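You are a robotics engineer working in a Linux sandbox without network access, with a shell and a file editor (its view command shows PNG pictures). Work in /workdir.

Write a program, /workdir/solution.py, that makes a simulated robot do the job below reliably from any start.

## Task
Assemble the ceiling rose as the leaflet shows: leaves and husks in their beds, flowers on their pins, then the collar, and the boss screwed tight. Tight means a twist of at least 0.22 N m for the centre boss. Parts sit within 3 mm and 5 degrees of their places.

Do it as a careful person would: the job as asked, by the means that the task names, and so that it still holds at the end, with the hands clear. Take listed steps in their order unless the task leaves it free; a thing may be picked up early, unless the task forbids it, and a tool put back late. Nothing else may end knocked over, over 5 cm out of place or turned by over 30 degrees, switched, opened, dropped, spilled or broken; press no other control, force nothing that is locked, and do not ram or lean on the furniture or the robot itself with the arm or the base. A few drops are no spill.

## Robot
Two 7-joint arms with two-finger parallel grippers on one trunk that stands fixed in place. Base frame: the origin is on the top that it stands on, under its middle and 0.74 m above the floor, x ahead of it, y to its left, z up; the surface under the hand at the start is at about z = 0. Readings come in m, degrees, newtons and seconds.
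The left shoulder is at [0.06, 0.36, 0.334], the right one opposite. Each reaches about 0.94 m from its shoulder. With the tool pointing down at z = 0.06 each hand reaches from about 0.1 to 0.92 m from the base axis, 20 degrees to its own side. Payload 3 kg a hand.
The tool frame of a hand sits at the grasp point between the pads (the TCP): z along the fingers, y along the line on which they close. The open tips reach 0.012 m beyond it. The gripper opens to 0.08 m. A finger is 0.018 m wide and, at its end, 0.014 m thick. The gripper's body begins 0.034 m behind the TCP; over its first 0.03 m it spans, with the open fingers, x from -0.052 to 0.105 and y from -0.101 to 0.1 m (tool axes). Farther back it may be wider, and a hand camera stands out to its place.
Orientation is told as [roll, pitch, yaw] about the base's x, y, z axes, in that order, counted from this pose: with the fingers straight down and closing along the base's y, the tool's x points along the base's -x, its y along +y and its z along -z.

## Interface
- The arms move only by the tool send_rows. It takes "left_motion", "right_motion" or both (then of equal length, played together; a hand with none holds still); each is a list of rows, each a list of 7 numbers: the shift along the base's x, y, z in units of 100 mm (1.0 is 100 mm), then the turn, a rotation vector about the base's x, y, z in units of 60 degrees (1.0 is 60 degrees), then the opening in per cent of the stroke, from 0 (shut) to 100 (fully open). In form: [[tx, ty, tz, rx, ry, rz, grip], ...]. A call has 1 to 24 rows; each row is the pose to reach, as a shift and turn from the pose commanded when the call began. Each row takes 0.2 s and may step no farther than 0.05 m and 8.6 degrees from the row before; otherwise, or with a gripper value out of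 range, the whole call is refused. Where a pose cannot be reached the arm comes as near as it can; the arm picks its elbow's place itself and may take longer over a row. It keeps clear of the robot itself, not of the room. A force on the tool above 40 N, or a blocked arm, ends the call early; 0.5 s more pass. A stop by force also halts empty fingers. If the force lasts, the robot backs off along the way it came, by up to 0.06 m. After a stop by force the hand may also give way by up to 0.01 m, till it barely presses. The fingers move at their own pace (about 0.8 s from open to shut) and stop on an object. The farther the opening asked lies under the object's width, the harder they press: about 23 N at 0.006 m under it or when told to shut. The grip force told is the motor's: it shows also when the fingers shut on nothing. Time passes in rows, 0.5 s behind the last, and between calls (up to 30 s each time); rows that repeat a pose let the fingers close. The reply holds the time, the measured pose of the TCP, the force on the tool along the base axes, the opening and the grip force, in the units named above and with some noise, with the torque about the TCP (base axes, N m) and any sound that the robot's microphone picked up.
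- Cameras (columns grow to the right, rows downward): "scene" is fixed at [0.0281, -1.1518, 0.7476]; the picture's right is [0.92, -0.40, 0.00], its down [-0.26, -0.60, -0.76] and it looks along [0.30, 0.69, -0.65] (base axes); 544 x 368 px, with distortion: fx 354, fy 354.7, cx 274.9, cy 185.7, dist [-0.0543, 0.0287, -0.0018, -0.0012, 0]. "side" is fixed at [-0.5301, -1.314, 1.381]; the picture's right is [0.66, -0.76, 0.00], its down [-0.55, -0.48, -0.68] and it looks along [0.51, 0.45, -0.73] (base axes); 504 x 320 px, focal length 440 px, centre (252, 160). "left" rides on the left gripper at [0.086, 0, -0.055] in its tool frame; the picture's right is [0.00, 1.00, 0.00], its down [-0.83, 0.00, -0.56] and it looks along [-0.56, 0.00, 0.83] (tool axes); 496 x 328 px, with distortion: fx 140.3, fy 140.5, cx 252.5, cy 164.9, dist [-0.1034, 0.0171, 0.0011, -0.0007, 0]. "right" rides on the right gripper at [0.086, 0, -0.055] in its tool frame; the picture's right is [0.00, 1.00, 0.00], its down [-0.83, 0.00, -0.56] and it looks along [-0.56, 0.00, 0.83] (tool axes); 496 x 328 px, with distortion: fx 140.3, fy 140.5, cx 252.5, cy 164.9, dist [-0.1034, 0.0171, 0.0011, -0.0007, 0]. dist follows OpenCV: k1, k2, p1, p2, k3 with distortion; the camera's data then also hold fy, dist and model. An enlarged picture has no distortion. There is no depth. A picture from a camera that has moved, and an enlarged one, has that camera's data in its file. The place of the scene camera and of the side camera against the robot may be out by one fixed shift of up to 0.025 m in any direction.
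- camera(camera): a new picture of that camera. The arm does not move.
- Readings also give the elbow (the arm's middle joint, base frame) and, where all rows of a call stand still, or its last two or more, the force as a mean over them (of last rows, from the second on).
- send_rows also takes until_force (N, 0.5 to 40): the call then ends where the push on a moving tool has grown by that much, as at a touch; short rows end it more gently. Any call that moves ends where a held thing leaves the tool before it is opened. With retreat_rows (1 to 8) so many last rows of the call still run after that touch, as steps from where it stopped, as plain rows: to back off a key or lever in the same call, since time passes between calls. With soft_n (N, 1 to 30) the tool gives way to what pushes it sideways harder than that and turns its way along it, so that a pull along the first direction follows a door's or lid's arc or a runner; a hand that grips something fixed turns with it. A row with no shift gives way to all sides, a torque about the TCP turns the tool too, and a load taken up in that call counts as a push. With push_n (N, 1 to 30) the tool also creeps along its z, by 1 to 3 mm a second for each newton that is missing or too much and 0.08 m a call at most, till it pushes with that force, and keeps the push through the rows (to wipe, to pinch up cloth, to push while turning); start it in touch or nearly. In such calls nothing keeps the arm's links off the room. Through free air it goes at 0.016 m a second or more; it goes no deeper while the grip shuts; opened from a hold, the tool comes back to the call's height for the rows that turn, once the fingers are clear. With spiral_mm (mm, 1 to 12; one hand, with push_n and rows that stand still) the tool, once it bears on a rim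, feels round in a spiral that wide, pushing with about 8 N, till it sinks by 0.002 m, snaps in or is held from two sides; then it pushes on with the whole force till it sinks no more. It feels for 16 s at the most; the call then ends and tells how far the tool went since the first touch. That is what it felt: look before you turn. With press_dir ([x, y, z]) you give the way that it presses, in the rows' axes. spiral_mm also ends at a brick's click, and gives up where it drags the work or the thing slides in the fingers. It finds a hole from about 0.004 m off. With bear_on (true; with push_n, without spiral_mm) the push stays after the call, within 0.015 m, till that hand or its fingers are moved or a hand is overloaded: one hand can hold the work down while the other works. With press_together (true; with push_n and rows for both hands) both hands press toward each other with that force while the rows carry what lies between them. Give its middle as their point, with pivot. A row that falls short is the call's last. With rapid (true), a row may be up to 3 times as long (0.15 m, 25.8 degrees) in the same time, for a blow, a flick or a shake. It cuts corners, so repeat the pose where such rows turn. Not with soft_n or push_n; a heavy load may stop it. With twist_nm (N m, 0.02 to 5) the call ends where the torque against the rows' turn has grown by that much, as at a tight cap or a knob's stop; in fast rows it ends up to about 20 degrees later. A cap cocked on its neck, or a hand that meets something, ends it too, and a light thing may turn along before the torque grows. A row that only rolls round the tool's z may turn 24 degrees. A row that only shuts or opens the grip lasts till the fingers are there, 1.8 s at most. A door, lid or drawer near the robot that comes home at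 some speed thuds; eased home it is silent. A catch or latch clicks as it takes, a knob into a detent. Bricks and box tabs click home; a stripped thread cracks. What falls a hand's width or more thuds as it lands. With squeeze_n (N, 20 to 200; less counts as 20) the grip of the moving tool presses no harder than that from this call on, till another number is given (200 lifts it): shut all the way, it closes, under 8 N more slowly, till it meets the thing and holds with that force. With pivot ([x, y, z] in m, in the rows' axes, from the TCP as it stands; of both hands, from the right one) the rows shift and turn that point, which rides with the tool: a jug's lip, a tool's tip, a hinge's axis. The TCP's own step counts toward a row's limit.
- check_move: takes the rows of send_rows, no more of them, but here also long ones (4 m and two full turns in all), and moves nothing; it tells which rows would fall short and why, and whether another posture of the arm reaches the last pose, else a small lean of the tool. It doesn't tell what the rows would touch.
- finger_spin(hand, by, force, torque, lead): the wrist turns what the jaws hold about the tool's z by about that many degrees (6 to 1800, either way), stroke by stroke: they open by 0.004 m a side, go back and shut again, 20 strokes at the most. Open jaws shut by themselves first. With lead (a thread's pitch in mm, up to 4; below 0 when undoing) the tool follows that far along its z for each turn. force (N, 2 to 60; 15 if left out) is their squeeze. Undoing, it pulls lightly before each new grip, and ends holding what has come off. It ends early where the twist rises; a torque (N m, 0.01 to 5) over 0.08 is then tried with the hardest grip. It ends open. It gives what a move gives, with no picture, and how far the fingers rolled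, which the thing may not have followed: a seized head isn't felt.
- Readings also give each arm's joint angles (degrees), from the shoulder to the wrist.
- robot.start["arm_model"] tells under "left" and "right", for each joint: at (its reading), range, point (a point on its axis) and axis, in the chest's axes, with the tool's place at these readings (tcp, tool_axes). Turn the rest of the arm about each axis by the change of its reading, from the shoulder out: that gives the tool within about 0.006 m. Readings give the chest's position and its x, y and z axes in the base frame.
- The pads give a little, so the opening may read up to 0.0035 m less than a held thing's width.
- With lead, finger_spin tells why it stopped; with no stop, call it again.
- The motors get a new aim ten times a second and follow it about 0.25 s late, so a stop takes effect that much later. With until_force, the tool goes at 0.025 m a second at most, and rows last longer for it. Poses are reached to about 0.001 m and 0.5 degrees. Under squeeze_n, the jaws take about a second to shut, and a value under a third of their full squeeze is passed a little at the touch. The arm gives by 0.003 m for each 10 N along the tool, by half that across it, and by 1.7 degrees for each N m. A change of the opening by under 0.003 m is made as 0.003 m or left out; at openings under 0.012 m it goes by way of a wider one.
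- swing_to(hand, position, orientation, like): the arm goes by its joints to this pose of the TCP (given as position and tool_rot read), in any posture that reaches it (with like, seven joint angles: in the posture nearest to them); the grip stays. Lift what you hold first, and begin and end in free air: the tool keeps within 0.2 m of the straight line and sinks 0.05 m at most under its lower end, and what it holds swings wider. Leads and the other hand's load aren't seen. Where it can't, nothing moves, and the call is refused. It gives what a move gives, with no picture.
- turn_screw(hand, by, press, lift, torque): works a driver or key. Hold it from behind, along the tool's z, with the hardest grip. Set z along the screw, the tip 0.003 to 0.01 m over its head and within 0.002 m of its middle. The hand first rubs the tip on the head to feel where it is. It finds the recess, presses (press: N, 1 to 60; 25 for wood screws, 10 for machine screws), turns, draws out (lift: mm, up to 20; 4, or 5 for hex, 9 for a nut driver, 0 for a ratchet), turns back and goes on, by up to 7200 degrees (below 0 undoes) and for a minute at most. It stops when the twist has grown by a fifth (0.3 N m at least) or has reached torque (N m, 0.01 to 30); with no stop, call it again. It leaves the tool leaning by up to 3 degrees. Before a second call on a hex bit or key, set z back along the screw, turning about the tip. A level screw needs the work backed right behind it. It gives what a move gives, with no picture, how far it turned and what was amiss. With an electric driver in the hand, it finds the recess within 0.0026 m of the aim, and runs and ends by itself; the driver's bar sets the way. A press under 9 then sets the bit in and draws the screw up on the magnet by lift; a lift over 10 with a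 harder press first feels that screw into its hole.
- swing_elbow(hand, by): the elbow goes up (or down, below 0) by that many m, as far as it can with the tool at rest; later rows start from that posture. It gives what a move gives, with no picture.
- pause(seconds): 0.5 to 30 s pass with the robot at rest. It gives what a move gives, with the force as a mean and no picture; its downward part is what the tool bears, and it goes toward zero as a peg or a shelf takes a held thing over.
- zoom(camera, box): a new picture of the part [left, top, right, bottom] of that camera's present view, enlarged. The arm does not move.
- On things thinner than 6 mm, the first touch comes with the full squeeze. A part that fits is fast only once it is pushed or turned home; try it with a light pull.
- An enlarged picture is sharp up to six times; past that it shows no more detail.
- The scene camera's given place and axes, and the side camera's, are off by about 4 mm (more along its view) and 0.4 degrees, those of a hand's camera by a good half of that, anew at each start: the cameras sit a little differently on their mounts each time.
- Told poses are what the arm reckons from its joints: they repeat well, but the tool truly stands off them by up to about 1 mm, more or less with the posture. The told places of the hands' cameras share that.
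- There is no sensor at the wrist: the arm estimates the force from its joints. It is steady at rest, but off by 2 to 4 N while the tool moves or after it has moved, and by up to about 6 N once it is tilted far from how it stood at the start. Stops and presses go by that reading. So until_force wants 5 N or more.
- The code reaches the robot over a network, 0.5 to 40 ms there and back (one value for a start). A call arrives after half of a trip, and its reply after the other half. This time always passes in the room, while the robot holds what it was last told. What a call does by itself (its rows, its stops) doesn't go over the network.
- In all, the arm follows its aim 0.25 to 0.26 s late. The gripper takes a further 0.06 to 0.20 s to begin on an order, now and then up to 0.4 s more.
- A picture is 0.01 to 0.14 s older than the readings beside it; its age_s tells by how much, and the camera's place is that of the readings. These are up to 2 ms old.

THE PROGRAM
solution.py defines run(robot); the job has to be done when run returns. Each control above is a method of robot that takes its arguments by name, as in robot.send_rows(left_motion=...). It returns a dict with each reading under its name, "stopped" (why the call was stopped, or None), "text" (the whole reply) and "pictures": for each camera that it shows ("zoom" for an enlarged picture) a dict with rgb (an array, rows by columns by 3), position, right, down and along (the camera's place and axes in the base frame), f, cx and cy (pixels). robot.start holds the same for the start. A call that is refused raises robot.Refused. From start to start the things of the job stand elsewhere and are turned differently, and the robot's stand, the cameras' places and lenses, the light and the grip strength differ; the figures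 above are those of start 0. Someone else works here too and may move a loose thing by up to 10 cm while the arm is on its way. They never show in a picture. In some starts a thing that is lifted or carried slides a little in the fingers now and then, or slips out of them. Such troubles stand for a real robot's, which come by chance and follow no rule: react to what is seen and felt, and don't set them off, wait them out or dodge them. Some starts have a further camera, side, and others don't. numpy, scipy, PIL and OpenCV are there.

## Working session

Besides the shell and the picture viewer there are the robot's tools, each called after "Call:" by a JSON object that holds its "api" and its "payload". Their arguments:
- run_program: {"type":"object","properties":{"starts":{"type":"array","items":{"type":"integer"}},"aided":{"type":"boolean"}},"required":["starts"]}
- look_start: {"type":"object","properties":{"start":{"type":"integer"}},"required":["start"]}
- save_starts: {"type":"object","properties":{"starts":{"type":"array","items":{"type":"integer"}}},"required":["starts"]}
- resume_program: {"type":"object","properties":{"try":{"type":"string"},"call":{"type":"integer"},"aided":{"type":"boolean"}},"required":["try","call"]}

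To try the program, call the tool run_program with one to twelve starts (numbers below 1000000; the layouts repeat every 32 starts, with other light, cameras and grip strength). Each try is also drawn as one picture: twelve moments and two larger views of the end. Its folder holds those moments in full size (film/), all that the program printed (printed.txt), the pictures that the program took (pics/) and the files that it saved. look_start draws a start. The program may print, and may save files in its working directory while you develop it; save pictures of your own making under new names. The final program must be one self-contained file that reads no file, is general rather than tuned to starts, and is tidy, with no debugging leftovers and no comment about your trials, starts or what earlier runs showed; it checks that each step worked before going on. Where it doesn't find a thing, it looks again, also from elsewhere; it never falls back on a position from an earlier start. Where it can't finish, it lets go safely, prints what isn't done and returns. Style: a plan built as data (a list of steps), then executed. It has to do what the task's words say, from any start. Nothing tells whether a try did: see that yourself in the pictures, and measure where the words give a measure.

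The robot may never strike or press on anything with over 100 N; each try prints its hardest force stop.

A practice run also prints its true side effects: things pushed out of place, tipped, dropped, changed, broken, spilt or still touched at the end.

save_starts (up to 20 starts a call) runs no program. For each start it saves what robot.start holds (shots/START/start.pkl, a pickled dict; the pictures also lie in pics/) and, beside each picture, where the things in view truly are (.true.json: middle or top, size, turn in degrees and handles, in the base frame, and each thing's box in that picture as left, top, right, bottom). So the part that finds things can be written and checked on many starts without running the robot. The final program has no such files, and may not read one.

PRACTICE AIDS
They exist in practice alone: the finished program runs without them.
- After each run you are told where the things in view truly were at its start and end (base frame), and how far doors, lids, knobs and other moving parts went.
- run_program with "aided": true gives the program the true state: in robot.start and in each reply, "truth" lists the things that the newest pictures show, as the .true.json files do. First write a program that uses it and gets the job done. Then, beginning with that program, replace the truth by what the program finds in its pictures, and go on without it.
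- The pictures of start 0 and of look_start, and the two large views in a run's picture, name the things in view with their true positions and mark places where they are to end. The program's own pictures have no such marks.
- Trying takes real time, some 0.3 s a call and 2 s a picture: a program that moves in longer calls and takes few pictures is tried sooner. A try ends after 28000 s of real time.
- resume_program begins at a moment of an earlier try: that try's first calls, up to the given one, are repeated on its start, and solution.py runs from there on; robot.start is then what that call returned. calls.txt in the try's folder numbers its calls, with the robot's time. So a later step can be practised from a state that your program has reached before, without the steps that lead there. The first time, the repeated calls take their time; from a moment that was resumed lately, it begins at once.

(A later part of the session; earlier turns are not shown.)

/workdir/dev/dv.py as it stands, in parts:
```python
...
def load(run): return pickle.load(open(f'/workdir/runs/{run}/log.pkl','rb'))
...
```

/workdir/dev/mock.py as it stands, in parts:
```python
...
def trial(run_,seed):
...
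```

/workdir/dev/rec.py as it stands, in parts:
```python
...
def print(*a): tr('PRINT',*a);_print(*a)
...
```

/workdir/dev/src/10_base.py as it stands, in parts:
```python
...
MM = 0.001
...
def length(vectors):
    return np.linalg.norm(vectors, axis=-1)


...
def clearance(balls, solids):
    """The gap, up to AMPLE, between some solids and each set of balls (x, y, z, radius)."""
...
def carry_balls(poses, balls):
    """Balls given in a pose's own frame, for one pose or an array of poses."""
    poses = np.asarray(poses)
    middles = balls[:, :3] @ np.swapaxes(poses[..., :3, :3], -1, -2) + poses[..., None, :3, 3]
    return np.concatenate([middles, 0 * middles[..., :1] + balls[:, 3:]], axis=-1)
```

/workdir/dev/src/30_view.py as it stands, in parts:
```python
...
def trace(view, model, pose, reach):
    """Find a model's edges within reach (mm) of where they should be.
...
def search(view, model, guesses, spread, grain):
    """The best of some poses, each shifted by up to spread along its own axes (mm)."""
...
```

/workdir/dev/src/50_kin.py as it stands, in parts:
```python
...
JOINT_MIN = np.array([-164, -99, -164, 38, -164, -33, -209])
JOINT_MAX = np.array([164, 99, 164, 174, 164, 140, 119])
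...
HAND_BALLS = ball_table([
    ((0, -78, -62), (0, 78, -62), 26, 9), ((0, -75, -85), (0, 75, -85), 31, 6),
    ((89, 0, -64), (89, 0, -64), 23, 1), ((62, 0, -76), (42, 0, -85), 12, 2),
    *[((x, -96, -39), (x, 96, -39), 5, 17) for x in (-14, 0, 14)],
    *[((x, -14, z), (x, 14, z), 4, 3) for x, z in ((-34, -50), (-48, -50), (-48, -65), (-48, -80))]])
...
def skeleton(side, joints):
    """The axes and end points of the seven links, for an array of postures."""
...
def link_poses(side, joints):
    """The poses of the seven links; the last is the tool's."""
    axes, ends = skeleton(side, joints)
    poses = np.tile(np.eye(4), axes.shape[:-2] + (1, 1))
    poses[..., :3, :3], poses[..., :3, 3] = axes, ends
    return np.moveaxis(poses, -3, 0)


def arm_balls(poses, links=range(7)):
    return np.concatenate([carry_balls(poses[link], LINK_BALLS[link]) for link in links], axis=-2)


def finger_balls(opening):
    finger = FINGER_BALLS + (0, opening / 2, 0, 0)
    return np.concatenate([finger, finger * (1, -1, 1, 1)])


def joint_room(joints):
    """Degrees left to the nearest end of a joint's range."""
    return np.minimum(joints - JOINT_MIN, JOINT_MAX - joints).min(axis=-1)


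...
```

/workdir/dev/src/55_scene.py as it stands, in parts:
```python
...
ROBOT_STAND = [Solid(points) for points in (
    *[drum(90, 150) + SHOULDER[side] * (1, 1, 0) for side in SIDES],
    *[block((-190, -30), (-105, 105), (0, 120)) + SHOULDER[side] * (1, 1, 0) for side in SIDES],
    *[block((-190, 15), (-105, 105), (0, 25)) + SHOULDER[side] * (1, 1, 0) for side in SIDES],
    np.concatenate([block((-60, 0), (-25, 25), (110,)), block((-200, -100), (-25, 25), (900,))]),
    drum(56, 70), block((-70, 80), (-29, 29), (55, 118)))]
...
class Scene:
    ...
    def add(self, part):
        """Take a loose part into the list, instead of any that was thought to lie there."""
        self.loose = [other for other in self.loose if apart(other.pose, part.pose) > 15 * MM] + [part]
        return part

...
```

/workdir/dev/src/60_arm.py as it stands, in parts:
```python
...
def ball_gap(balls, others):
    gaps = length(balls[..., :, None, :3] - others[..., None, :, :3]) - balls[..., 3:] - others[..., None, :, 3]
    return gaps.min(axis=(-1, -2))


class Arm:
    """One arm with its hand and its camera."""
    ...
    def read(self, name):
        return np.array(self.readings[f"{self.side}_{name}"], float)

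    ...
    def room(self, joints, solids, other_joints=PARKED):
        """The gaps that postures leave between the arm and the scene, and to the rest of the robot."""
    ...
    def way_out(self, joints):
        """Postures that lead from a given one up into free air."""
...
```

```bash
cd /workdir/runs; grep -n "" 017_start50/trace.txt | sed -n 1,75p | cut -c1-200; echo; cat 017_start40/trace.txt | sed -n 1,50p | cut -c1-200
```

```text
1:43s #32 mount left [-0.34, -1.25, 1.69, 0.15, -0.1, -0.03] [ 298.1 -233.6] -1.29
2:73s #51 mount right [-1.42, -0.99, 3.27, 0.19, 0.07, -0.04] [ 297.7 -234.4] -1.23
3:110s #79 survey [6, 6, 6, 1, 1]
4:110s #79 == leaf left [453.1 -16.4] -> [ 379.7 -236.2   21.5] pitch 10  cost 3.5
5:114s #82  part p24 [ 0.4 -0.1 -0.2]
6:122s #87  lower True [ 0.5 -0.4 -0.4] F [-2.1  1.8  1.8]
7:124s #88  shut 36.7 26.0
8:129s #92  plate p25 [ 0.6  1.2 -0.  -0. ]
9:129s #93  load p26 True [-0.4 -0.   0.7 -0.   0.1 -0.2] gap 36.7
10:136s #97  lower True [0.2 0.2 0.8] F [-1.5  0.2  0.1]
11:136s #98  load p27 True [ 0.2  0.4 -0.5 -0.   0.5  0.2] gap 36.7
12:141s #102  plate p28 [-0.1  0.1 -0.  -0. ]
13:141s #102  SEATED leaf p28 [ 0.1  0.7 -0.3] 
14:141s #102 == leaf left [309.3  35.2] -> [ 340.8 -163.1   21.5] pitch 0  cost 4.4
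15:145s #105  part p29 [-0.2  0.4  0. ]
16:153s #110  lower True [-0.   0.3 -0.2] F [0.  1.  1.7]
17:155s #111  shut 37.1 25.2
18:163s #115  plate p30 [-0.2 -0.8  0.   0. ]
19:163s #116  load p31 True [ 0.4  0.2 -0.2  0.  -0.3  0.6] gap 37.1
20:167s #120 send_rows stopped in row 12 (left hand): the force on the tool changed by as much as was asked; the comma []
21:170s #120  lower False [ 0.5 -0.4  1. ] F [-0.1 -1.5  2.2]
22:170s #121  load p32 True [ 0.4  0.1 -0.1 -0.  -0.3  0. ] gap 37.1
23:176s #125  plate p33 [ 0.1 -0.   0.   0. ]
24:176s #125  SEATED leaf p33 [-0.7 -0.6 -0.1] 
25:176s #125 == leaf left [431.1  72. ] -> [ 258.8 -162.1   21.5] pitch 0  cost 4.5
26:180s #128  part p34 [ 0.2 -0.4  0.4]
27:188s #133  lower True [-0.1 -0.3  0.2] F [0.1 0.8 1.5]
28:190s #134  shut 37.1 26.4
29:198s #138  plate p35 [ 0.2  0.4 -0.  -0. ]
30:198s #139  load p36 True [ 0.7  0.6  0.   0.  -0.2  0. ] gap 37.1
31:204s #143  lower True [-0.5  0.   0.7] F [ 1.  -1.1  1.6]
32:204s #144  load p37 True [-0.7 -0.2 -0.1  0.1  0.2  0.1] gap 37.1
33:209s #148  plate p38 [-0.3 -0.   0.  -0. ]
34:209s #148  SEATED leaf p38 [-0.1  0.7 -0.2] 
35:209s #148 == leaf left [228.  156.8] -> [ 216.1 -231.7   21.5] pitch 10  cost 9.7
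36:216s #151  part p39 [-0.   0.7  0. ]
37:224s #156  lower True [-0.5 -0.3 -0.4] F [-1.9  0.7  0.2]
38:226s #157  shut 36.7 25.7
39:228s #159 REFUSED swing_to it found no way there; nothing moved [ 65.5  26.4   8.5 110.9   7.9  46.6  66.5]
40:228s #160 REFUSED swing_to it found no way there; nothing moved [ 64.5  16.6   9.2 119.3   9.3  48.1  65.7]
41:228s #161 REFUSED swing_to it found no way there; nothing moved [ 63.4   1.8   9.5 129.4  11.6  52.9  64.5]
42:228s #162 REFUSED swing_to it found no way there; nothing moved [ 62.9 -20.9   8.1 137.8  13.3  67.4  63.6]
43:228s #163 REFUSED swing_to it found no way there; nothing moved [ 50.  -25.    0.  128.    0.   77.   66.5]
44:228s #164 REFUSED swing_to it found no way there; nothing moved [ 50.  -25.    0.  128.    0.   77.  -89.9]
45:230s #166 REFUSED swing_to it found no way there; nothing moved [ 65.5  26.4   8.5 110.9   7.9  46.6  66.5]
46:230s #167 REFUSED swing_to it found no way there; nothing moved [ 64.5  16.6   9.2 119.3   9.3  48.1  65.7]
47:230s #168 REFUSED swing_to it found no way there; nothing moved [ 63.4   1.8   9.5 129.4  11.6  52.9  64.5]
48:230s #169 REFUSED swing_to it found no way there; nothing moved [ 62.9 -20.9   8.1 137.8  13.3  67.4  63.6]
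49:230s #170 REFUSED swing_to it found no way there; nothing moved [ 50.  -25.    0.  128.    0.   77.   66.5]
50:230s #171 REFUSED swing_to it found no way there; nothing moved [ 50.  -25.    0.  128.    0.   77.  -89.9]
51:230s #172 REFUSED swing_to it found no way there; nothing moved [ 65.5  26.4   8.5 110.9   7.9  46.6  66.5]
52:230s #173 REFUSED swing_to it found no way there; nothing moved [ 64.5  16.6   9.2 119.3   9.3  48.1  65.7]
53:230s #174 REFUSED swing_to it found no way there; nothing moved [ 63.4   1.8   9.5 129.4  11.6  52.9  64.5]
54:230s #175 REFUSED swing_to it found no way there; nothing moved [ 62.9 -20.9   8.1 137.8  13.3  67.4  63.6]
55:230s #176 REFUSED swing_to it found no way there; nothing moved [ 50.  -25.    0.  128.    0.   77.   66.5]
56:230s #177 REFUSED swing_to it found no way there; nothing moved [ 50.  -25.    0.  128.    0.   77.  -89.9]
57:230s #177 PRINT fit leaf 4: the left arm finds no free way
58:230s #178 REFUSED swing_to it found no way there; nothing moved [ 65.5  26.4   8.5 110.9   7.9  46.6  66.5]
59:230s #179 REFUSED swing_to it found no way there; nothing moved [ 64.5  16.6   9.2 119.3   9.3  48.1  65.7]
60:230s #180 REFUSED swing_to it found no way there; nothing moved [ 63.4   1.8   9.5 129.4  11.6  52.9  64.5]
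61:230s #181 REFUSED swing_to it found no way there; nothing moved [ 62.9 -20.9   8.1 137.8  13.3  67.4  63.6]
62:230s #182 REFUSED swing_to it found no way there; nothing moved [ 50.  -25.    0.  128.    0.   77.   66.5]
63:230s #183 REFUSED swing_to it found no way there; nothing moved [ 50. -25.   0. 128.   0.  77. -75.]
64:230s #184 REFUSED swing_to it found no way there; nothing moved [ 65.5  26.4   8.5 110.9   7.9  46.6  66.5]
65:230s #185 REFUSED swing_to it found no way there; nothing moved [ 64.5  16.6   9.2 119.3   9.3  48.1  65.7]
66:230s #186 REFUSED swing_to it found no way there; nothing moved [ 63.4   1.8   9.5 129.4  11.6  52.9  64.5]
67:230s #187 REFUSED swing_to it found no way there; nothing moved [ 62.9 -20.9   8.1 137.8  13.3  67.4  63.6]
68:230s #188 REFUSED swing_to it found no way there; nothing moved [ 50.  -25.    0.  128.    0.   77.   66.5]
69:230s #189 REFUSED swing_to it found no way there; nothing moved [ 50. -25.   0. 128.   0.  77. -75.]
70:230s #189 PRINT fit leaf 4: the left arm finds no free way
71:230s #190 REFUSED swing_to it found no way there; nothing moved [ 65.5  26.4   8.5 110.9   7.9  46.6  66.5]
72:230s #191 REFUSED swing_to it found no way there; nothing moved [ 64.5  16.6   9.2 119.3   9.3  48.1  65.7]
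73:230s #192 REFUSED swing_to it found no way there; nothing moved [ 63.4   1.8   9.5 129.4  11.6  52.9  64.5]
74:230s #193 REFUSED swing_to it found no way there; nothing moved [ 62.9 -20.9   8.1 137.8  13.3  67.4  63.6]
75:230s #194 REFUSED swing_to it found no way there; nothing moved [ 50.  -25.    0.  128.    0.   77.   66.5]

47s #31 mount left [-1.07, -0.31, 2.91, 0.02, -0.09, -0.24] [353.8 185.2] -29.96
79s #50 mount right [1.57, -1.04, -0.12, -0.04, -0.07, -0.21] [355.7 184.8] -29.94
119s #80 survey [6, 6, 6, 1, 1]
119s #80 == leaf left [384.9 494.7] -> [426.7 143.8  21.5] pitch 10  cost 4.2
123s #83  part p24 [-0.6  0.7  0.1]
131s #88  lower True [-0.7 -0.5 -0.3] F [0.3 2.7 0.8]
133s #89  shut 36.4 38.5
139s #93  plate p25 [-2.1 -0.4 -0.  -0. ]
139s #94  load p26 True [ 1.4 -0.4  0.4 -0.1 -0.3  0.3] gap 36.4
143s #98 send_rows stopped in row 11 (left hand): the force on the tool changed by as much as was asked; the comma []
146s #98  lower False [-0.5  0.3  2.2] F [ 0.6  0.  -0.1]
146s #99  load p27 True [-0.8  0.3 -0.  -0.  -0.4  0. ] gap 36.4
151s #103  plate p28 [ 0.2 -0.1 -0.   0. ]
151s #103  SEATED leaf p28 [-0.   0.1 -0. ] 
151s #103 == leaf left [507.  496.5] -> [424.8 226.4  21.5] pitch 0  cost 5.4
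159s #107  part p29 [ 1.5 -0.4 -0. ]
167s #112  lower True [-0.4  0.3 -0.4] F [ 1.2  0.1 -0.4]
169s #113  shut 36.7 39.0
172s #115 REFUSED swing_to it found no way there; nothing moved [ -16.   -25.     0.   128.     0.    77.  -199.3]
172s #116 REFUSED swing_to it found no way there; nothing moved [ -16.   -25.     0.   128.     0.    77.  -199.3]
172s #116 PRINT fit leaf 2: the left arm finds no free way
172s #117 REFUSED swing_to it found no way there; nothing moved [ -16.   -25.     0.   128.     0.    77.  -199.3]
172s #118 REFUSED swing_to it found no way there; nothing moved [ -16.   -25.     0.   128.     0.    77.  -199.3]
172s #118 PRINT fit leaf 2: the left arm finds no free way
172s #119 REFUSED swing_to it found no way there; nothing moved [ -16.   -25.     0.   128.     0.    77.  -199.3]
172s #120 REFUSED swing_to it found no way there; nothing moved [ -16.   -25.     0.   128.     0.    77.  -199.3]
172s #120 PRINT fit leaf 2: the left arm finds no free way
172s #121 REFUSED swing_to it found no way there; nothing moved [ -16.   -25.     0.   128.     0.    77.  -199.3]
172s #122 REFUSED swing_to it found no way there; nothing moved [ -16.   -25.     0.   128.     0.    77.  -199.3]
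172s #122 PRINT fit leaf 2: the left arm finds no free way
172s #123 REFUSED swing_to it found no way there; nothing moved [ -16.   -25.     0.   128.     0.    77.  -199.3]
172s #124 REFUSED swing_to it found no way there; nothing moved [ -16.   -25.     0.   128.     0.    77.  -199.3]
172s #124 PRINT fit leaf 2: the left arm finds no free way
172s #124 PRINT FAILED fit leaf 2
178s #128  plate p30 [ 0.   0.4 -0.   0. ]
178s #129  load p31 True [ 1.1 -0.4 -0.1  0.   0.1 -0.2] gap 36.7
183s #133 send_rows stopped in row 12 (left hand): the force on the tool changed by as much as was asked; the comma []
186s #133  lower False [ 0.3 -0.2  0.5] F [-1.  -0.6  0.9]
186s #134  load p32 True [ 0.9 -0.  -0.1  0.  -0.2  0.1] gap 36.7
191s #138  plate p33 [-0.1  0.2 -0.   0. ]
191s #138  SEATED leaf p33 [-0.2 -0.6  0.2] 
191s #138 == leaf left [246.6 650. ] -> [283.  226.8  21.5] pitch 20  cost 7.8
196s #141  part p34 [ 0.2 -0.6 -0.1]
204s #146  lower True [-0.2 -0.2  0.6] F [-0.2  0.3 -1.6]
205s #147  shut 36.4 39.0
212s #151  plate p35 [-0.7  0.  -0.   0. ]
212s #152  load p36 True [-0.2  0.3  0.2 -0.2  0.1  0.4] gap 36.4
218s #156  lower True [0.1 0.5 0.8] F [-1.  -0.3  2.3]
218s #157  load p37 True [ 1.4  0.   0.   0.  -0.6 -0.1] gap 36.4
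223s #161  plate p38 [ 0.1 -0.  -0.  -0. ]
```

```bash
cd /workdir/runs; tail -8 017_start50/calls.txt | cut -c1-400
```

```text
152 216.9 s send_rows
153 216.9 s check_move
154 218.9 s send_rows
155 221.0 s send_rows
156 223.9 s send_rows
157 225.5 s send_rows
158 228.3 s send_rows
159 229.7 s swing_to
```

View /workdir/runs/017_start50/film.png

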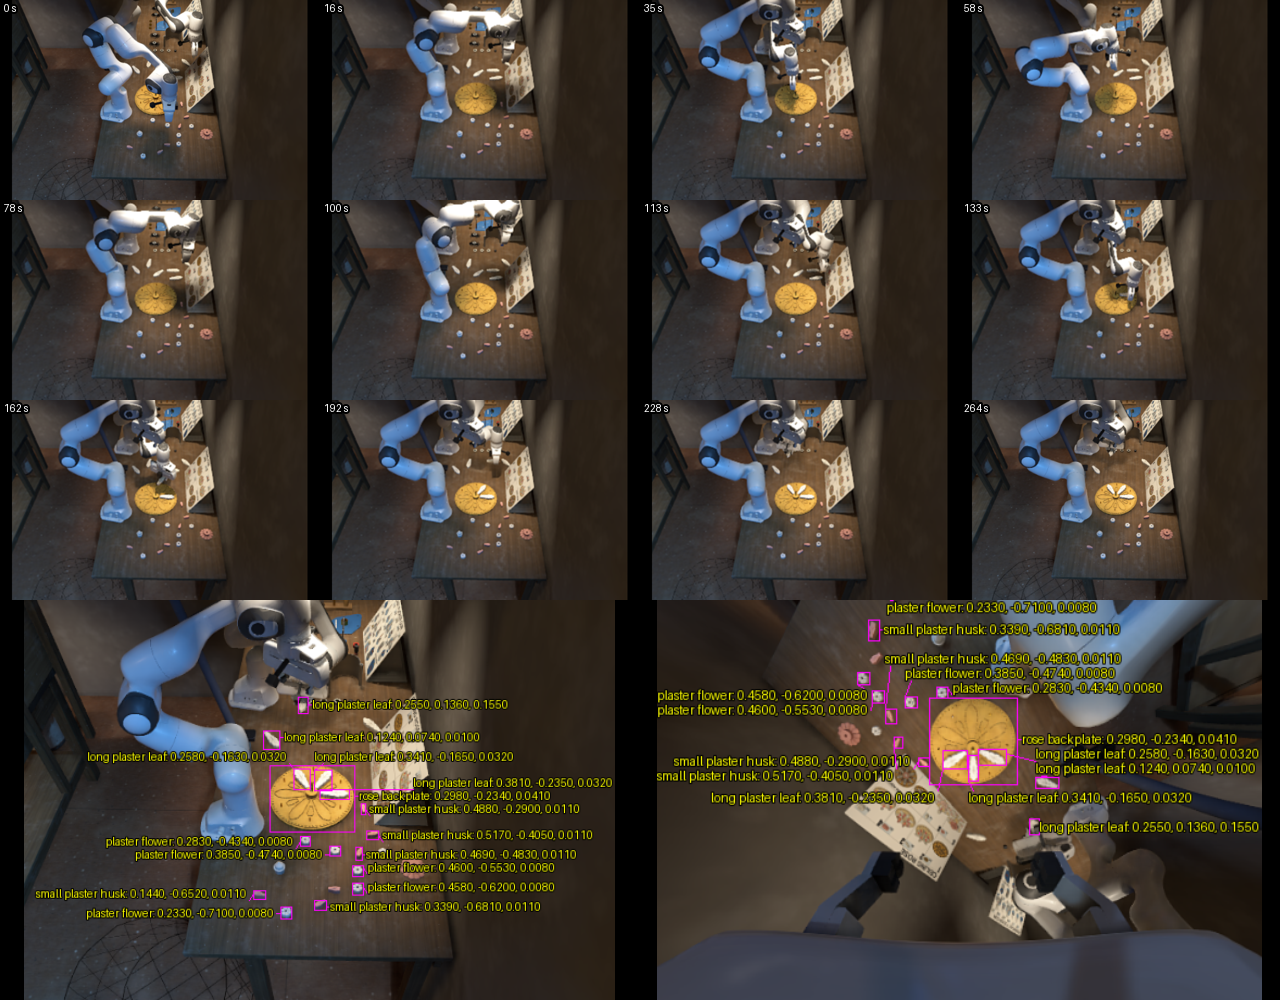

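```bash
cd /workdir/dev; export OMP_NUM_THREADS=1; cat prod.py; cat > t11.py <<'E'
from dv import *
import re
np.set_printoptions(suppress=True,precision=1,linewidth=200)
for s in (39,40,44,50,61):
    L=load(f'017_start{s}');seen=set()
    for l in open(f'/workdir/runs/017_start{s}/trace.txt'):
        if 'REFUSED' in l:
            n=int(re.search(r'#(\d+)',l)[1]);g=np.array(l.split('[')[1].strip(']\n').split(),float)
            e=[e for e in L if e['n']<n][-1];k=e['side'];q=np.array(e['q'][k])
            key=(e['n'],tuple(g))
            if key in seen or len(seen)>9: continue
            seen.add(key)
            P=link_poses(k,np.linspace(q,g,60))[6][:,:3,3]
            d=P[-1]-P[0];t=np.clip((P-P[0])@d/(d@d),0,1);dev=length(P-P[0]-t[:,None]*d).max()
            arm=Arm(None,k,{});own=arm.room(np.linspace(q,g,60),[],e['q'][arm.other])[1]
            print(s,n,e['n'],e['tag'],k,q,g,'dev',round(dev/MM),'sink',round((min(P[0,2],P[-1,2])-P[:,2].min())/MM),'own',own[[0,-1]]/MM,round(own.min()/MM))
E
python t11.py
```

```text
import glob,sys
for _f in sorted(glob.glob('/workdir/dev/src/*.py')): exec(compile(open(_f).read(),_f,'exec'))
np.set_printoptions(suppress=True,precision=2,linewidth=170)
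39 309 301 note_part<g right [-48.1  22.6 -11.9 121.8  -8.1  38.5 -71.2] [ -35.7   -3.2    2.8  157.5 -158.1  -28.2 -112.5] dev 163 sink 0 own [25. 25.] 25
40 115 107 note_part<g left [ -55.7   13.2   37.6  141.3  -16.3   29.2 -200.1] [ -16.   -25.     0.   128.     0.    77.  -199.3] dev 40 sink 0 own [25. 25.] 25
44 137 129 note_part<g left [-29.7 -14.   -3.2 169.9   1.2  33.9   7.4] [ -14.6  -16.9   31.4  166.2 -147.3  -21.4  -46.5] dev 151 sink 0 own [25. 25.] 25
44 138 129 note_part<g left [-29.7 -14.   -3.2 169.9   1.2  33.9   7.4] [ -20.8  -18.3   40.2  157.  -151.2  -30.   -38.3] dev 175 sink 0 own [25. 25.] 25
44 171 163 note_part<g left [  -8.3    0.    -7.6  153.4   -4.6   36.3 -191.9] [  72.3  -15.9  -30.4  165.2  152.   -20.8 -145.2] dev 139 sink 0 own [25. 25.] 25
44 172 163 note_part<g left [  -8.3    0.    -7.6  153.4   -4.6   36.3 -191.9] [  77.9  -17.   -38.2  156.3  155.6  -29.3 -152.3] dev 159 sink 0 own [25. 25.] 25
50 159 151 note_part<g left [  51.9    1.5  -16.3  154.9 -152.8  -21.3  -88.7] [ 65.5  26.4   8.5 110.9   7.9  46.6  66.5] dev 145 sink 0 own [25. 25.] 25
50 160 151 note_part<g left [  51.9    1.5  -16.3  154.9 -152.8  -21.3  -88.7] [ 64.5  16.6   9.2 119.3   9.3  48.1  65.7] dev 143 sink 0 own [25. 16.] 16
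50 161 151 note_part<g left [  51.9    1.5  -16.3  154.9 -152.8  -21.3  -88.7] [ 63.4   1.8   9.5 129.4  11.6  52.9  64.5] dev 151 sink 0 own [25. 25.] 25
50 162 151 note_part<g left [  51.9    1.5  -16.3  154.9 -152.8  -21.3  -88.7] [ 62.9 -20.9   8.1 137.8  13.3  67.4  63.6] dev 188 sink 0 own [25. 25.] 25
50 163 151 note_part<g left [  51.9    1.5  -16.3  154.9 -152.8  -21.3  -88.7] [ 50.  -25.    0.  128.    0.   77.   66.5] dev 167 sink 0 own [25. 25.] 25
50 164 151 note_part<g left [  51.9    1.5  -16.3  154.9 -152.8  -21.3  -88.7] [ 50.  -25.    0.  128.    0.   77.  -89.9] dev 167 sink 0 own [25. 25.] 25
50 183 151 note_part<g left [  51.9    1.5  -16.3  154.9 -152.8  -21.3  -88.7] [ 50. -25.   0. 128.   0.  77. -75.] dev 167 sink 0 own [25. 25.] 25
50 202 151 note_part<g left [  51.9    1.5  -16.3  154.9 -152.8  -21.3  -88.7] [ 40.2  14.2   6.3 132.8  -6.1  43.   -8.6] dev 43 sink 0 own [25. 25.] 25
50 203 151 note_part<g left [  51.9    1.5  -16.3  154.9 -152.8  -21.3  -88.7] [ 39.8   3.6   6.9 140.2  -4.2  46.1 -10. ] dev 52 sink 0 own [25. 25.] 25
50 204 151 note_part<g left [  51.9    1.5  -16.3  154.9 -152.8  -21.3  -88.7] [ 39.8  -7.7   7.1 143.   -2.   54.5 -11.9] dev 75 sink 0 own [25. 25.] 25
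61 253 244 note_part<g right [ -4.2   6.4  -2.  143.2  -6.5  49.7  -8.5] [  15.3    2.1    3.4  154.2 -130.6  -24.9 -116.8] dev 139 sink 0 own [25. 25.] 25
61 254 244 note_part<g right [ -4.2   6.4  -2.  143.2  -6.5  49.7  -8.5] [  19.8    2.     5.   143.3 -143.8  -31.   -95.8] dev 176 sink 0 own [25. 25.] 25
61 375 367 note_part<g right [-36.5   5.4  -4.2 145.9   5.5  38.4  14.9] [  -2.8   -2.9   -3.8  157.  -159.1  -28.4 -115.2] dev 166 sink 0 own [25. 25.] 25
```

```bash
cd /workdir/runs; for s in 59 61; do echo "=== $s"; grep -v REFUSED 017_start$s/trace.txt | grep -B6 -A2 -E "slipped|get hold" | cut -c1-230; done
```

```text
=== 59
190s #127  SEATED leaf p33 [-0.4  0.2  0.1] 
190s #127 == leaf right [113.9 133.3] -> [284.1  25.8  21.5] pitch 10  cost 4.8
198s #130  part p34 [ 1.   2.3 -0.2]
207s #135  lower True [-0.1  0.4 -0.4] F [-0.9  0.2  0.8]
208s #136  shut 36.5 34.2
208s #137 send_rows stopped in row 7 (right hand): the held thing left the tool; the commanded pose is now the meas []
210s #137 PRINT fit leaf 3: a leaf has slipped out of the fingers
216s #141 == leaf right [140.5 147.6] -> [284.1  25.8  21.5] pitch 0  cost 4.7
223s #145  part p36 [2.1 0.4 0.2]
231s #150  lower True [-0.2 -0.1  0.3] F [-0.8 -1.8  1.1]
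233s #151  shut 36.7 33.9
233s #152 send_rows stopped in row 6 (right hand): the held thing left the tool; the commanded pose is now the meas []
234s #152 PRINT fit leaf 3: a leaf has slipped out of the fingers
240s #156 == leaf right [144.  151.5] -> [284.1  25.8  21.5] pitch 0  cost 4.7
247s #160  part p38 [2.1 0.4 0.1]
--
386s #247  lower True [0.2 0.4 1. ] F [-0.4 -0.3 -0.1]
391s #250 == leaf right [400.  265.1] -> [425.3 -55.8  21.5] pitch 0  cost 4.1
396s #253  part p55 [ 0.9 -1.1  0.7]
404s #258  lower True [-0.5  0.   0.2] F [-0.9 -0.4  0.3]
405s #259  shut 36.7 33.8
405s #260 send_rows stopped in row 6 (right hand): the held thing left the tool; the commanded pose is now the meas []
407s #260 PRINT fit leaf 6: a leaf has slipped out of the fingers
413s #264 == leaf right [391.9 264.6] -> [425.3 -55.8  21.5] pitch 0  cost 4.1
420s #268  part p57 [-1.1 -1.5 -0.1]
--
813s #528  plate p111 [ 0.2 -0.  -0.   0. ]
813s #528  SEATED flower p111 [ 0.4 -0.3 -0.3] 
813s #528 == flower right [ 196.3 -458.1] -> [ 416.3 -120.7   21.5] pitch 42  cost 8.2
818s #531  part p112 [0.5 1.  0.1]
827s #536  lower True [0.3 0.1 0.4] F [ 0.6 -0.2  0.1]
828s #537  shut 0.0 17.0
832s #539 PRINT fit flower 5: the fingers did not get hold of a flower
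832s #539 == flower right [ 196.1 -457. ] -> [ 416.3 -120.7   21.5] pitch 42  cost 8.1
838s #545 PRINT fit flower 5: a flower is not where it was
=== 61
679s #451  SEATED husk p92 [ 0.9 -0.4 -0. ] 
679s #451 == flower right [ 207.2 -425.5] -> [ 396.2 -158.4   21.5] pitch 42  cost 8.2
683s #454  part p93 [ 1.5 -0.5 -1. ]
692s #459  lower True [-0.8 -0.2 -0.3] F [0.1 0.1 0.9]
693s #460  shut 30.0 39.2
696s #462 swing_to stopped (right hand): the held thing left the tool; the commanded pose is now the measured one ['heard: thud', 'stopped (right hand): the held thing left the tool; the commanded pose is now the measured one']
697s #462 PRINT fit flower 1: a flower has slipped out of the fingers
701s #465 == flower right [ 467.9 -486. ] -> [ 396.2 -158.4   21.5] pitch 0  cost 4.4
705s #468  part p95 [ 1.6 -0.7 -1.6]
--
771s #512  plate p104 [ 0.3  0.1 -0.   0. ]
771s #512  SEATED flower p104 [ 1.1  0.5 -0.5] 
771s #512 == flower right [ 483.3 -676.6] -> [ 183.4 -157.7   21.5] pitch 30  cost 7.5
780s #516  part p105 [-0.9 -0.7  2.1]
788s #521  lower True [-0.   0.2  0.1] F [ 0.4 -0.5  0.8]
790s #522  shut 0.0 30.7
794s #524 PRINT fit flower 3: the fingers did not get hold of a flower
794s #524 == flower right [ 484.2 -675.9] -> [ 183.4 -157.7   21.5] pitch 30  cost 7.9
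803s #530 PRINT fit flower 3: a flower is not where it was
```

```bash
cd /workdir/dev; export OMP_NUM_THREADS=1; cat > t12.py <<'E'
from dv import *
import re,glob
np.set_printoptions(suppress=True,precision=0,linewidth=200)
def meas(k,q,g):
    T=link_poses(k,np.linspace(q,g,60))[6];P=T[:,:3,3]
    d=P[-1]-P[0];t=np.clip((P-P[0])@d/(d@d),0,1);dev=length(P-P[0]-t[:,None]*d).max()
    up=T[0,2,:3];ti=np.degrees(np.arccos(np.clip(T[:,2,:3]@up,-1,1))).max()
    return round(dev/MM),round(ti)
out=[]
for s in (39,40,44,48,50,57,59,61):
    L=load(f'017_start{s}');seen=set()
    for a,b in zip(L,L[1:]):
        if a['side']==b['side'] and b['n']-a['n']>1:
            k=a['side'];q,g=np.array(a['q'][k]),np.array(b['q'][k]);out.append((*meas(k,q,g)[::-1],bool(b['load']),s,a['n'],b['n'],q,g))
    for l in open(f'/workdir/runs/017_start{s}/trace.txt'):
        if 'REFUSED' in l:
            n=int(re.search(r'#(\d+)',l)[1]);g=np.array(l.split('[')[1].strip(']\n').split(),float)
            e=[e for e in L if e['n']<n][-1];k=e['side'];q=np.array(e['q'][k]);key=(e['n'],tuple(g))
            if key in seen or len(seen)>9: continue
            seen.add(key);print('ref',s,n,meas(k,q,g))
for ld in (True,False):
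    for o in sorted([o for o in out if o[2]==ld],key=lambda o:-o[0])[:10]: print(*o)
print(sorted([(round(joint_room(o[-1])),int(np.minimum(o[-1]-JOINT_MIN,JOINT_MAX-o[-1]).argmin())) for o in out])[:30])
E
python t12.py
```

```text
ref 39 309 (163, 21)
ref 40 115 (40, 9)
ref 44 137 (151, 25)
ref 44 138 (175, 31)
ref 44 171 (139, 27)
ref 44 172 (159, 33)
ref 50 159 (145, 32)
ref 50 160 (143, 32)
ref 50 161 (151, 33)
ref 50 162 (188, 38)
ref 50 163 (167, 47)
ref 50 164 (167, 39)
ref 50 183 (167, 38)
ref 50 202 (43, 20)
ref 50 203 (52, 22)
ref 50 204 (75, 25)
ref 61 253 (139, 11)
ref 61 254 (176, 19)
ref 61 375 (166, 20)
49 140 True 59 573 585 [ 73.  79. -88. 166.  61.  89. -68.] [ 41.  14.   7. 132. -53.  40. -59.]
22 61 True 48 338 349 [-24.  24.   2. 122.  67.  44.  51.] [ 58.  25.   0. 118. -41.  66. -36.]
22 10 True 59 315 325 [51. 50. 14. 77. 29. 74. 54.] [ 46.   1.  24. 150. -56.  54. -36.]
22 40 True 59 361 372 [ 68.  36.   7. 103.  43.  25.  97.] [ 65.  24.   6. 114. -27.  66. -32.]
22 111 True 61 197 208 [ 38.  26.   4. 121. -68.  18. -86.] [  1. -12.  -7. 163.  30.  52.  32.]
17 28 True 39 330 340 [ 51.  26.   8. 114. -26.  53. -43.] [ 82.  52. -17.  72.  38.  49. 109.]
16 66 True 39 278 288 [-24.  23. -14. 125. -54.  23. -77.] [ 125.   43. -110.  166.   40.   74.  -29.]
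16 19 True 44 452 462 [ 32.  -4.  24. 164.  61.  61.  20.] [ 67.  32.   0. 109. -39.  80. -31.]
14 117 True 39 254 264 [ -47.    9.   -7.  144. -113.   23.  -38.] [ 13.   2.  12. 147.  -4.  74.  -3.]
14 103 True 61 344 354 [ 49.  22.   4. 120. -21.  65. -24.] [-29. -47.  72. 167.  41.  76. -33.]
67 158 False 59 568 573 [  17.    3.   14.  146.   13.   36. -130.] [ 73.  79. -88. 166.  61.  89. -68.]
62 196 False 48 432 435 [  25.    7.   12.  138.   -3.   54. -179.] [-77.  -5. -16. 162.  -0.  66.   2.]
52 17 False 39 376 380 [  -1.  -17.  -10.  170.   -5.   26. -127.] [-40.  32.   7. 112.  82.  42.  49.]
52 16 False 39 392 402 [ 32.  36.   4. 100.   2.  96.   5.] [ 31.   3.   7. 153.  -1.  24.   9.]
52 34 False 61 321 324 [ 18.   0.  34. 149.  -5.  73.  -4.] [ 18.   2.  -8. 155. -22.  16.  61.]
49 81 False 39 445 448 [   4.    1.   18.  147.   -0.   52. -180.] [-49.   6. -14. 145.  22.  56.  18.]
43 4 False 44 589 592 [  41.    4.   21.  143.  -20.   61. -199.] [ 36.  -8.   9. 150.  12.  50. -11.]
42 23 False 44 103 106 [   9.   -6.   11.  159.    2.   27. -136.] [-10.  -2.   2. 157.  -3.  67.  -2.]
42 16 False 57 245 249 [ 36.  12.  12. 134.  -5.  34. -94.] [ 12.  16.   5. 134.  91.  29.  48.]
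42 45 False 59 312 315 [ 28.   4.  13. 146.  -2.  30. -78.] [51. 50. 14. 77. 29. 74. 54.]
[(3, 3), (3, 3), (3, 3), (4, 3), (4, 3), (4, 3), (4, 3), (4, 3), (4, 3), (4, 3), (4, 3), (4, 3), (4, 3), (4, 3), (4, 3), (4, 3), (4, 3), (4, 3), (4, 3), (4, 3), (4, 3), (4, 3), (4, 3), (4, 3), (4, 3), (4, 3), (5, 3), (5, 3), (5, 3), (5, 3)]
```

```bash
cd /workdir/runs; for r in 017_start59 017_start61 015_start7 014_start7; do echo "=== $r"; grep -v REFUSED $r/trace.txt | grep -B4 -A8 -E "get hold" | cut -c1-200; done; echo; for r in 017* 015* 014*; do grep -A4 "== flower" $r/trace.txt | grep -E "==|shut" | sed -E 's/.*pitch/pitch/; s/.*shut/shut/' | tr '\n' ' ' | sed -E 's/cost [0-9.]+//g; s/  +/ /g; s/pitch /|/g; s/shut //g'; echo " $r"; done
```

```text
=== 017_start59
813s #528 == flower right [ 196.3 -458.1] -> [ 416.3 -120.7   21.5] pitch 42  cost 8.2
818s #531  part p112 [0.5 1.  0.1]
827s #536  lower True [0.3 0.1 0.4] F [ 0.6 -0.2  0.1]
828s #537  shut 0.0 17.0
832s #539 PRINT fit flower 5: the fingers did not get hold of a flower
832s #539 == flower right [ 196.1 -457. ] -> [ 416.3 -120.7   21.5] pitch 42  cost 8.1
838s #545 PRINT fit flower 5: a flower is not where it was
838s #545 == flower right [ 320.  -523.6] -> [ 416.3 -120.7   21.5] pitch -10  cost 5.3
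844s #548  part p115 [-0.2 -0.9 -1.7]
852s #553  lower True [ 0.1  0.1 -0.6] F [-0.7 -1.3  0. ]
854s #554  shut 32.099999999999994 34.0
860s #558  plate p116 [-1.1  0.2  0.   0. ]
860s #559  load p117 True [-0.   0.4 -0.2 -0.2 -0.2 -0.6] gap 32.099999999999994
=== 017_start61
771s #512 == flower right [ 483.3 -676.6] -> [ 183.4 -157.7   21.5] pitch 30  cost 7.5
780s #516  part p105 [-0.9 -0.7  2.1]
788s #521  lower True [-0.   0.2  0.1] F [ 0.4 -0.5  0.8]
790s #522  shut 0.0 30.7
794s #524 PRINT fit flower 3: the fingers did not get hold of a flower
794s #524 == flower right [ 484.2 -675.9] -> [ 183.4 -157.7   21.5] pitch 30  cost 7.9
803s #530 PRINT fit flower 3: a flower is not where it was
803s #530 == flower right [ 433.2 -721. ] -> [ 183.4 -157.7   21.5] pitch 30  cost 7.7
809s #533  part p108 [0.5 0.  0.7]
817s #538  lower True [0.  0.6 0.8] F [ 1.5 -0.9 -1. ]
818s #539  shut 30.8 39.3
825s #543  plate p109 [-0.6  0.1 -0.  -0.3]
825s #544  load p110 True [ 1.7  0.4  0.8  5.2 -0.3 -9. ] gap 30.0
=== 015_start7
755s #491 == flower right [ 139.2 -730.9] -> [ 268.8 -441.8   21. ] pitch 30  cost 7.2
762s #494  part p102 [ 0.9 -0.6 -1.9]
767s #499 send_rows stopped in row 8 (right hand): the force on the tool changed by as much as was asked; the comma []
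769s #499  lower False [-0.4  0.1 11.7] F [-1.5 -1.3  1.7]
774s #501 PRINT fit flower 4: the fingers did not get hold of a flower
774s #501 == flower right [ 140.3 -730.8] -> [ 268.8 -441.8   21. ] pitch 30  cost 8.0
782s #507 PRINT fit flower 4: a flower is not where it was
782s #507 == flower right [ 191.4 -722.3] -> [ 268.8 -441.8   21. ] pitch 30  cost 7.6
787s #510  part p105 [ 1.1 -0.2  0.4]
795s #515  lower True [0.2 0.1 0.2] F [-0.4 -1.2  0.1]
796s #516  shut 31.9 43.9
802s #520  plate p106 [ 0.6 -0.2  0.   0.2]
802s #521  load p107 True [-0.2  0.5  0.1 -0.1  0.2  0.1] gap 31.9
=== 014_start7

|-20 30.0 30.8 |30 32.199999999999996 31.4 |42 32.199999999999996 30.8 |30 30.0 30.7 |0 30.0 31.0 |0 32.199999999999996 31.0  017_start39
|0 32.199999999999996 38.5 |0 31.099999999999998 38.7 |0 30.8 38.9 |0 30.8 39.0 |0 32.199999999999996 39.0 |42 30.5 38.8  017_start40
|0 30.099999999999998 24.9 |0 31.099999999999998 25.4 |20 30.099999999999998 25.0 |-30 30.099999999999998 25.4 |0 31.099999999999998 25.0 |0 32.199999999999996 25.1 |0 30.099999999999998 25.6  017_start44
|0 31.099999999999998 28.7 |20 |-20 30.8 29.4 |42 30.9 29.1 |30 30.9 29.4 |30 29.9 28.7 |0 31.099999999999998 29.1  017_start48
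 017_start50
|0 32.0 42.0 |0 30.8 42.3 |10 32.0 41.2 |0 30.8 42.0 |0 30.7 42.6 |0 32.099999999999994 41.9  017_start57
|0 31.099999999999998 33.9 |0 32.099999999999994 33.8 |0 30.9 33.8 |0 31.099999999999998 34.1 |42 0.0 17.0 |42 |-10 32.099999999999994 34.0 |30 30.9 34.5  017_start59
|42 30.0 39.2 |0 30.0 39.1 |10 31.9 38.8 |30 0.0 30.7 |30 |30 30.8 39.3 |42 29.3 39.1 |60 |60 29.6 38.4  017_start61
|0 30.8 33.7 |-20 30.8 34.1 |42 30.0 34.3 |30 30.8 33.9 |30 30.0 34.5 |0 32.4 34.1  015_start16
|-20 30.0 43.7 |30 31.9 44.0 |42 31.9 43.8 |30 |30 |30 31.9 43.9 |0 31.9 44.1 |0 30.0 43.9 |0 30.0 44.1 |0 30.0 44.1 |0 30.0 44.0  015_start7
 014_start1
 014_start15
 014_start16
 014_start3
 014_start31
 014_start7
```

```bash
cd /workdir/runs; grep -l "slipped" */trace.txt */printed.txt 2>/dev/null | cut -d/ -f1 | sort -u; grep -h "load p" 01[457]*/trace.txt | python -c "
import sys,re,numpy as np
for l in sys.stdin:
    v=np.array(re.search(r'\[(.*)\]',l)[1].split(),float)
    if 'False' in l or np.abs(v[:3]).max()>3 or abs(v[4])>3: print(l.strip())
" | head -40; grep -B3 -A3 "no free way" 017_start48/trace.txt 017_start57/trace.txt -h | cut -c1-160
```

```text
012_start27
017_start59
017_start61
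474s #340  load p74 True [  1.2  -0.9   3.2 -11.2  -1.    8.8] gap 17.2
512s #343  load p71 True [ 3.1  0.4  0.7 -0.2 -1.   0.2] gap 17.5
778s #533  load p112 True [ 3.3 -0.2  3.3 -8.8  1.2  6.9] gap 36.4
498s #352  load p68 True [ 0.4  0.8  0.7  1.4 -5.7  6.7] gap 17.8
655s #427  load p94 True [-1.1  0.4  1.5  2.2  3.3  5.1] gap 30.099999999999998
908s #586  load p122 True [ 2.3  0.4  2.  -4.4 -5.1  7.8] gap 29.8
615s #405  plate p90 [-0.3 -0.2  0.  -0. ]
615s #405  SEATED flower p90 [ 0.2  0.3 -0.1] 
615s #405 == flower left [ 299.5 -441.6] -> [ 381.  -116.    21.5] pitch 20  cost 6.5
622s #407 PRINT fit flower 2: the left arm finds no free way
622s #407 == flower right [ 299.5 -441.6] -> [ 381.  -116.    21.5] pitch -20  cost 6.3
631s #411  part p91 [0.8 0.4 0.3]
639s #416  lower True [0.6 0.3 0.1] F [-0.1 -0.8  1.1]
--
512s #349  plate p78 [ 0.3 -0.   0.  -0. ]
512s #349  SEATED husk p78 [-0.4 -0.1  0.1] 
512s #349 == husk left [ 355.4 -363.1] -> [362.2   6.3  21.5] pitch 10  cost 6.6
518s #351 PRINT fit husk 5: the left arm finds no free way
518s #351 == husk right [ 355.4 -363.1] -> [362.2   6.3  21.5] pitch 10  cost 6.7
528s #358 PRINT fit husk 5: a husk is not where it was
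528s #358 == husk left [ 342.9 -367.1] -> [362.2   6.3  21.5] pitch 10  cost 7.3
```

```bash
cd /workdir/dev; export OMP_NUM_THREADS=1; cat > t13.py <<'E'
import mock,prod
from mock import *
np.set_printoptions(suppress=True,precision=0,linewidth=200)
f=Arm.travel
def g(self,goal,solids):
    q0=self.read('joint angles')
    try: f(self,goal,solids)
    except Setback:
        q=self.read('joint angles');print(self.side,'load',bool(self.load),q0,q,'->',goal)
        for st in self.way_out(goal):
            path=np.linspace(q,st,12);tools=link_poses(self.side,path)[6];hand=np.concatenate([HAND_BALLS,finger_balls(self.read('finger_gap'))])
            a,b=self.room(path,solids,self.readings[f'{self.other}_joint angles']);c=clearance(carry_balls(tools,hand),solids+ROBOT_STAND)
            print('  ',st,*[(n,x/MM) for n,x in zip('abc',(a,b,c)) if x.min()<.024])
        raise
Arm.travel=g
for r in sys.argv[1:]: trial(r,0)
E
(python t13.py 014_start3 017_start48 > /tmp/a.txt &  python t13.py 017_start57 017_start40 > /tmp/b.txt; wait); head -40 /tmp/a.txt /tmp/b.txt | cut -c1-220
```

```text
==> /tmp/a.txt <==
right load False [ 10. -55.   0. 125.   0. 110. -45.] [  55.    7.   16.  112.  -13.   59. -103.] -> [  63.   60.   10.   57.  -21.   62. -102.]
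   [  63.   60.   10.   57.  -21.   62. -102.] ('b', array([ -6., -29., -48., -61., -64., -57., -41., -20.,   4.,  25.,  25.,  25.]))
   [  61.   47.   11.   75.  -21.   57. -100.] ('b', array([ -6., -22., -36., -46., -52., -52., -47., -36., -22.,  -4.,  15.,  20.]))
   [ 58.  31.  13.  93. -20.  55. -99.] ('b', array([ -6., -15., -23., -30., -36., -40., -42., -42., -40., -35., -29., -22.]))
   [  55.    7.   16.  112.  -13.   59. -103.] ('b', array([-6., -6., -6., -6., -6., -6., -6., -6., -6., -6., -6., -6.]))
   [  50.  -25.    0.  128.    0.   77. -102.] ('b', array([-6.,  9., 25., 25., 25., 25., 25., 25., 25., 25., 25., 25.]))
014_start3 840s sim 435 calls 20s cpu ['fit leaf 2: the right arm finds no free way']
017_start48 398s sim 202 calls 4s cpu ['fit leaf 1: no leaf was to be had', 'Not done: fit leaf 1; fit leaf 2; fit leaf 3; fit leaf 4; fit leaf 5; fit leaf 6; fit husk']

==> /tmp/b.txt <==
017_start57 847s sim 443 calls 23s cpu []
017_start40 398s sim 202 calls 5s cpu ['fit leaf 1: no leaf was to be had', 'Not done: fit leaf 1; fit leaf 2; fit leaf 3; fit leaf 4; fit leaf 5; fit leaf 6; fit husk']
```

```bash
cd /workdir/dev; export OMP_NUM_THREADS=1; cat > t14.py <<'E'
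from dv import *
np.set_printoptions(suppress=True,precision=0,linewidth=200)
arm=Arm(None,'right',{})
Q=np.concatenate([np.linspace([q1,60,10,57,-21,62,-102],[q1,-25,0,128,0,77,-102],30) for q1 in (50,60,65,70,75)]).reshape(5,30,7)
import prod
def gap(P):
    poses=link_poses('right',Q);outer=np.concatenate([arm_balls(poses,range(1,7)),carry_balls(poses[6],HAND_BALLS)],axis=-2)
    o=link_poses('left',P);o=np.concatenate([arm_balls(o),carry_balls(o[6],np.r_[HAND_BALLS[:16],[(0,0,0,.05)]])])
    return ball_gap(outer,o).min(axis=1)/MM
for P in ([10,-55,0,125,0,110,-45],[0,-55,0,125,0,110,-45],[-15,-55,0,125,0,110,-45],[-30,-45,0,125,0,110,-45],[-45,-35,0,135,0,90,-45],[10,-55,-30,125,0,110,-45],[10,-55,0,100,0,110,-45],[0,-50,-15,110,0,110,-45]):
    print(P,gap(np.array(P,float)),skeleton('right',P)[1][[2,4,6]].ravel()/MM)
for s in (48,40,57):
    L=load(f'017_start{s}');print([e['tag'] for e in L[14:26]])
E
python t14.py; python plantest.py 017_start48
```

```text
[10, -55, 0, 125, 0, 110, -45] [ 87.  -1. -52. -50. -62.] [-148. -397.  583.  179. -339.  792.  266. -324.  585.]
[0, -55, 0, 125, 0, 110, -45] [116.  18. -26. -29. -68.] [-152. -360.  583.  181. -360.  792.  269. -360.  585.]
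[-15, -55, 0, 125, 0, 110, -45] [164.  61.  19. -29. -77.] [-144. -305.  583.  177. -391.  792.  262. -414.  585.]
[-30, -45, 0, 125, 0, 110, -45] [179.  67.  10. -46. -90.] [ -83. -277.  616.  232. -459.  764.  276. -485.  545.]
[-45, -35, 0, 135, 0, 90, -45] [170.  54.  -4. -62. -99.] [ -20. -280.  640.  257. -557.  655.  293. -593.  436.]
[10, -55, -30, 125, 0, 110, -45] [214. 103.  55.  -4. -62.] [-147. -438.  574.  184. -564.  743.  270. -488.  549.]
[10, -55, 0, 100, 0, 110, -45] [200. 112.  55.  -4. -62.] [-148. -397.  583.   62. -360.  913.  226. -331.  762.]
[0, -50, -15, 110, 0, 110, -45] [209. 100.  45. -11. -68.] [-131. -381.  598.  152. -482.  851.  276. -465.  665.]
['look_from<check_camera', 'look_from<locate_leaflet', 'look_from<look_over', 'look_from<look_over', 'look_from<look_over', 'look_from<look_over', 'look_from<look_over', 'look_from<look_over', 'look_from<look_over', 'look_from<look_over', 'note_part<g', 'seat<fit_part']
['look_from<check_camera', 'look_from<locate_leaflet', 'look_from<look_over', 'look_from<look_over', 'look_from<look_over', 'look_from<look_over', 'look_from<look_over', 'look_from<look_over', 'look_from<look_over', 'look_from<look_over', 'note_part<g', 'seat<fit_part']
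['look_from<check_camera', 'look_from<locate_leaflet', 'look_from<look_over', 'look_from<look_over', 'look_from<look_over', 'look_from<look_over', 'look_from<look_over', 'look_from<look_over', 'look_from<look_over', 'look_from<look_over', 'note_part<g', 'seat<fit_part']
017_start48 [0, 0, 0, 0, 0] [205.  10.]  0s
```

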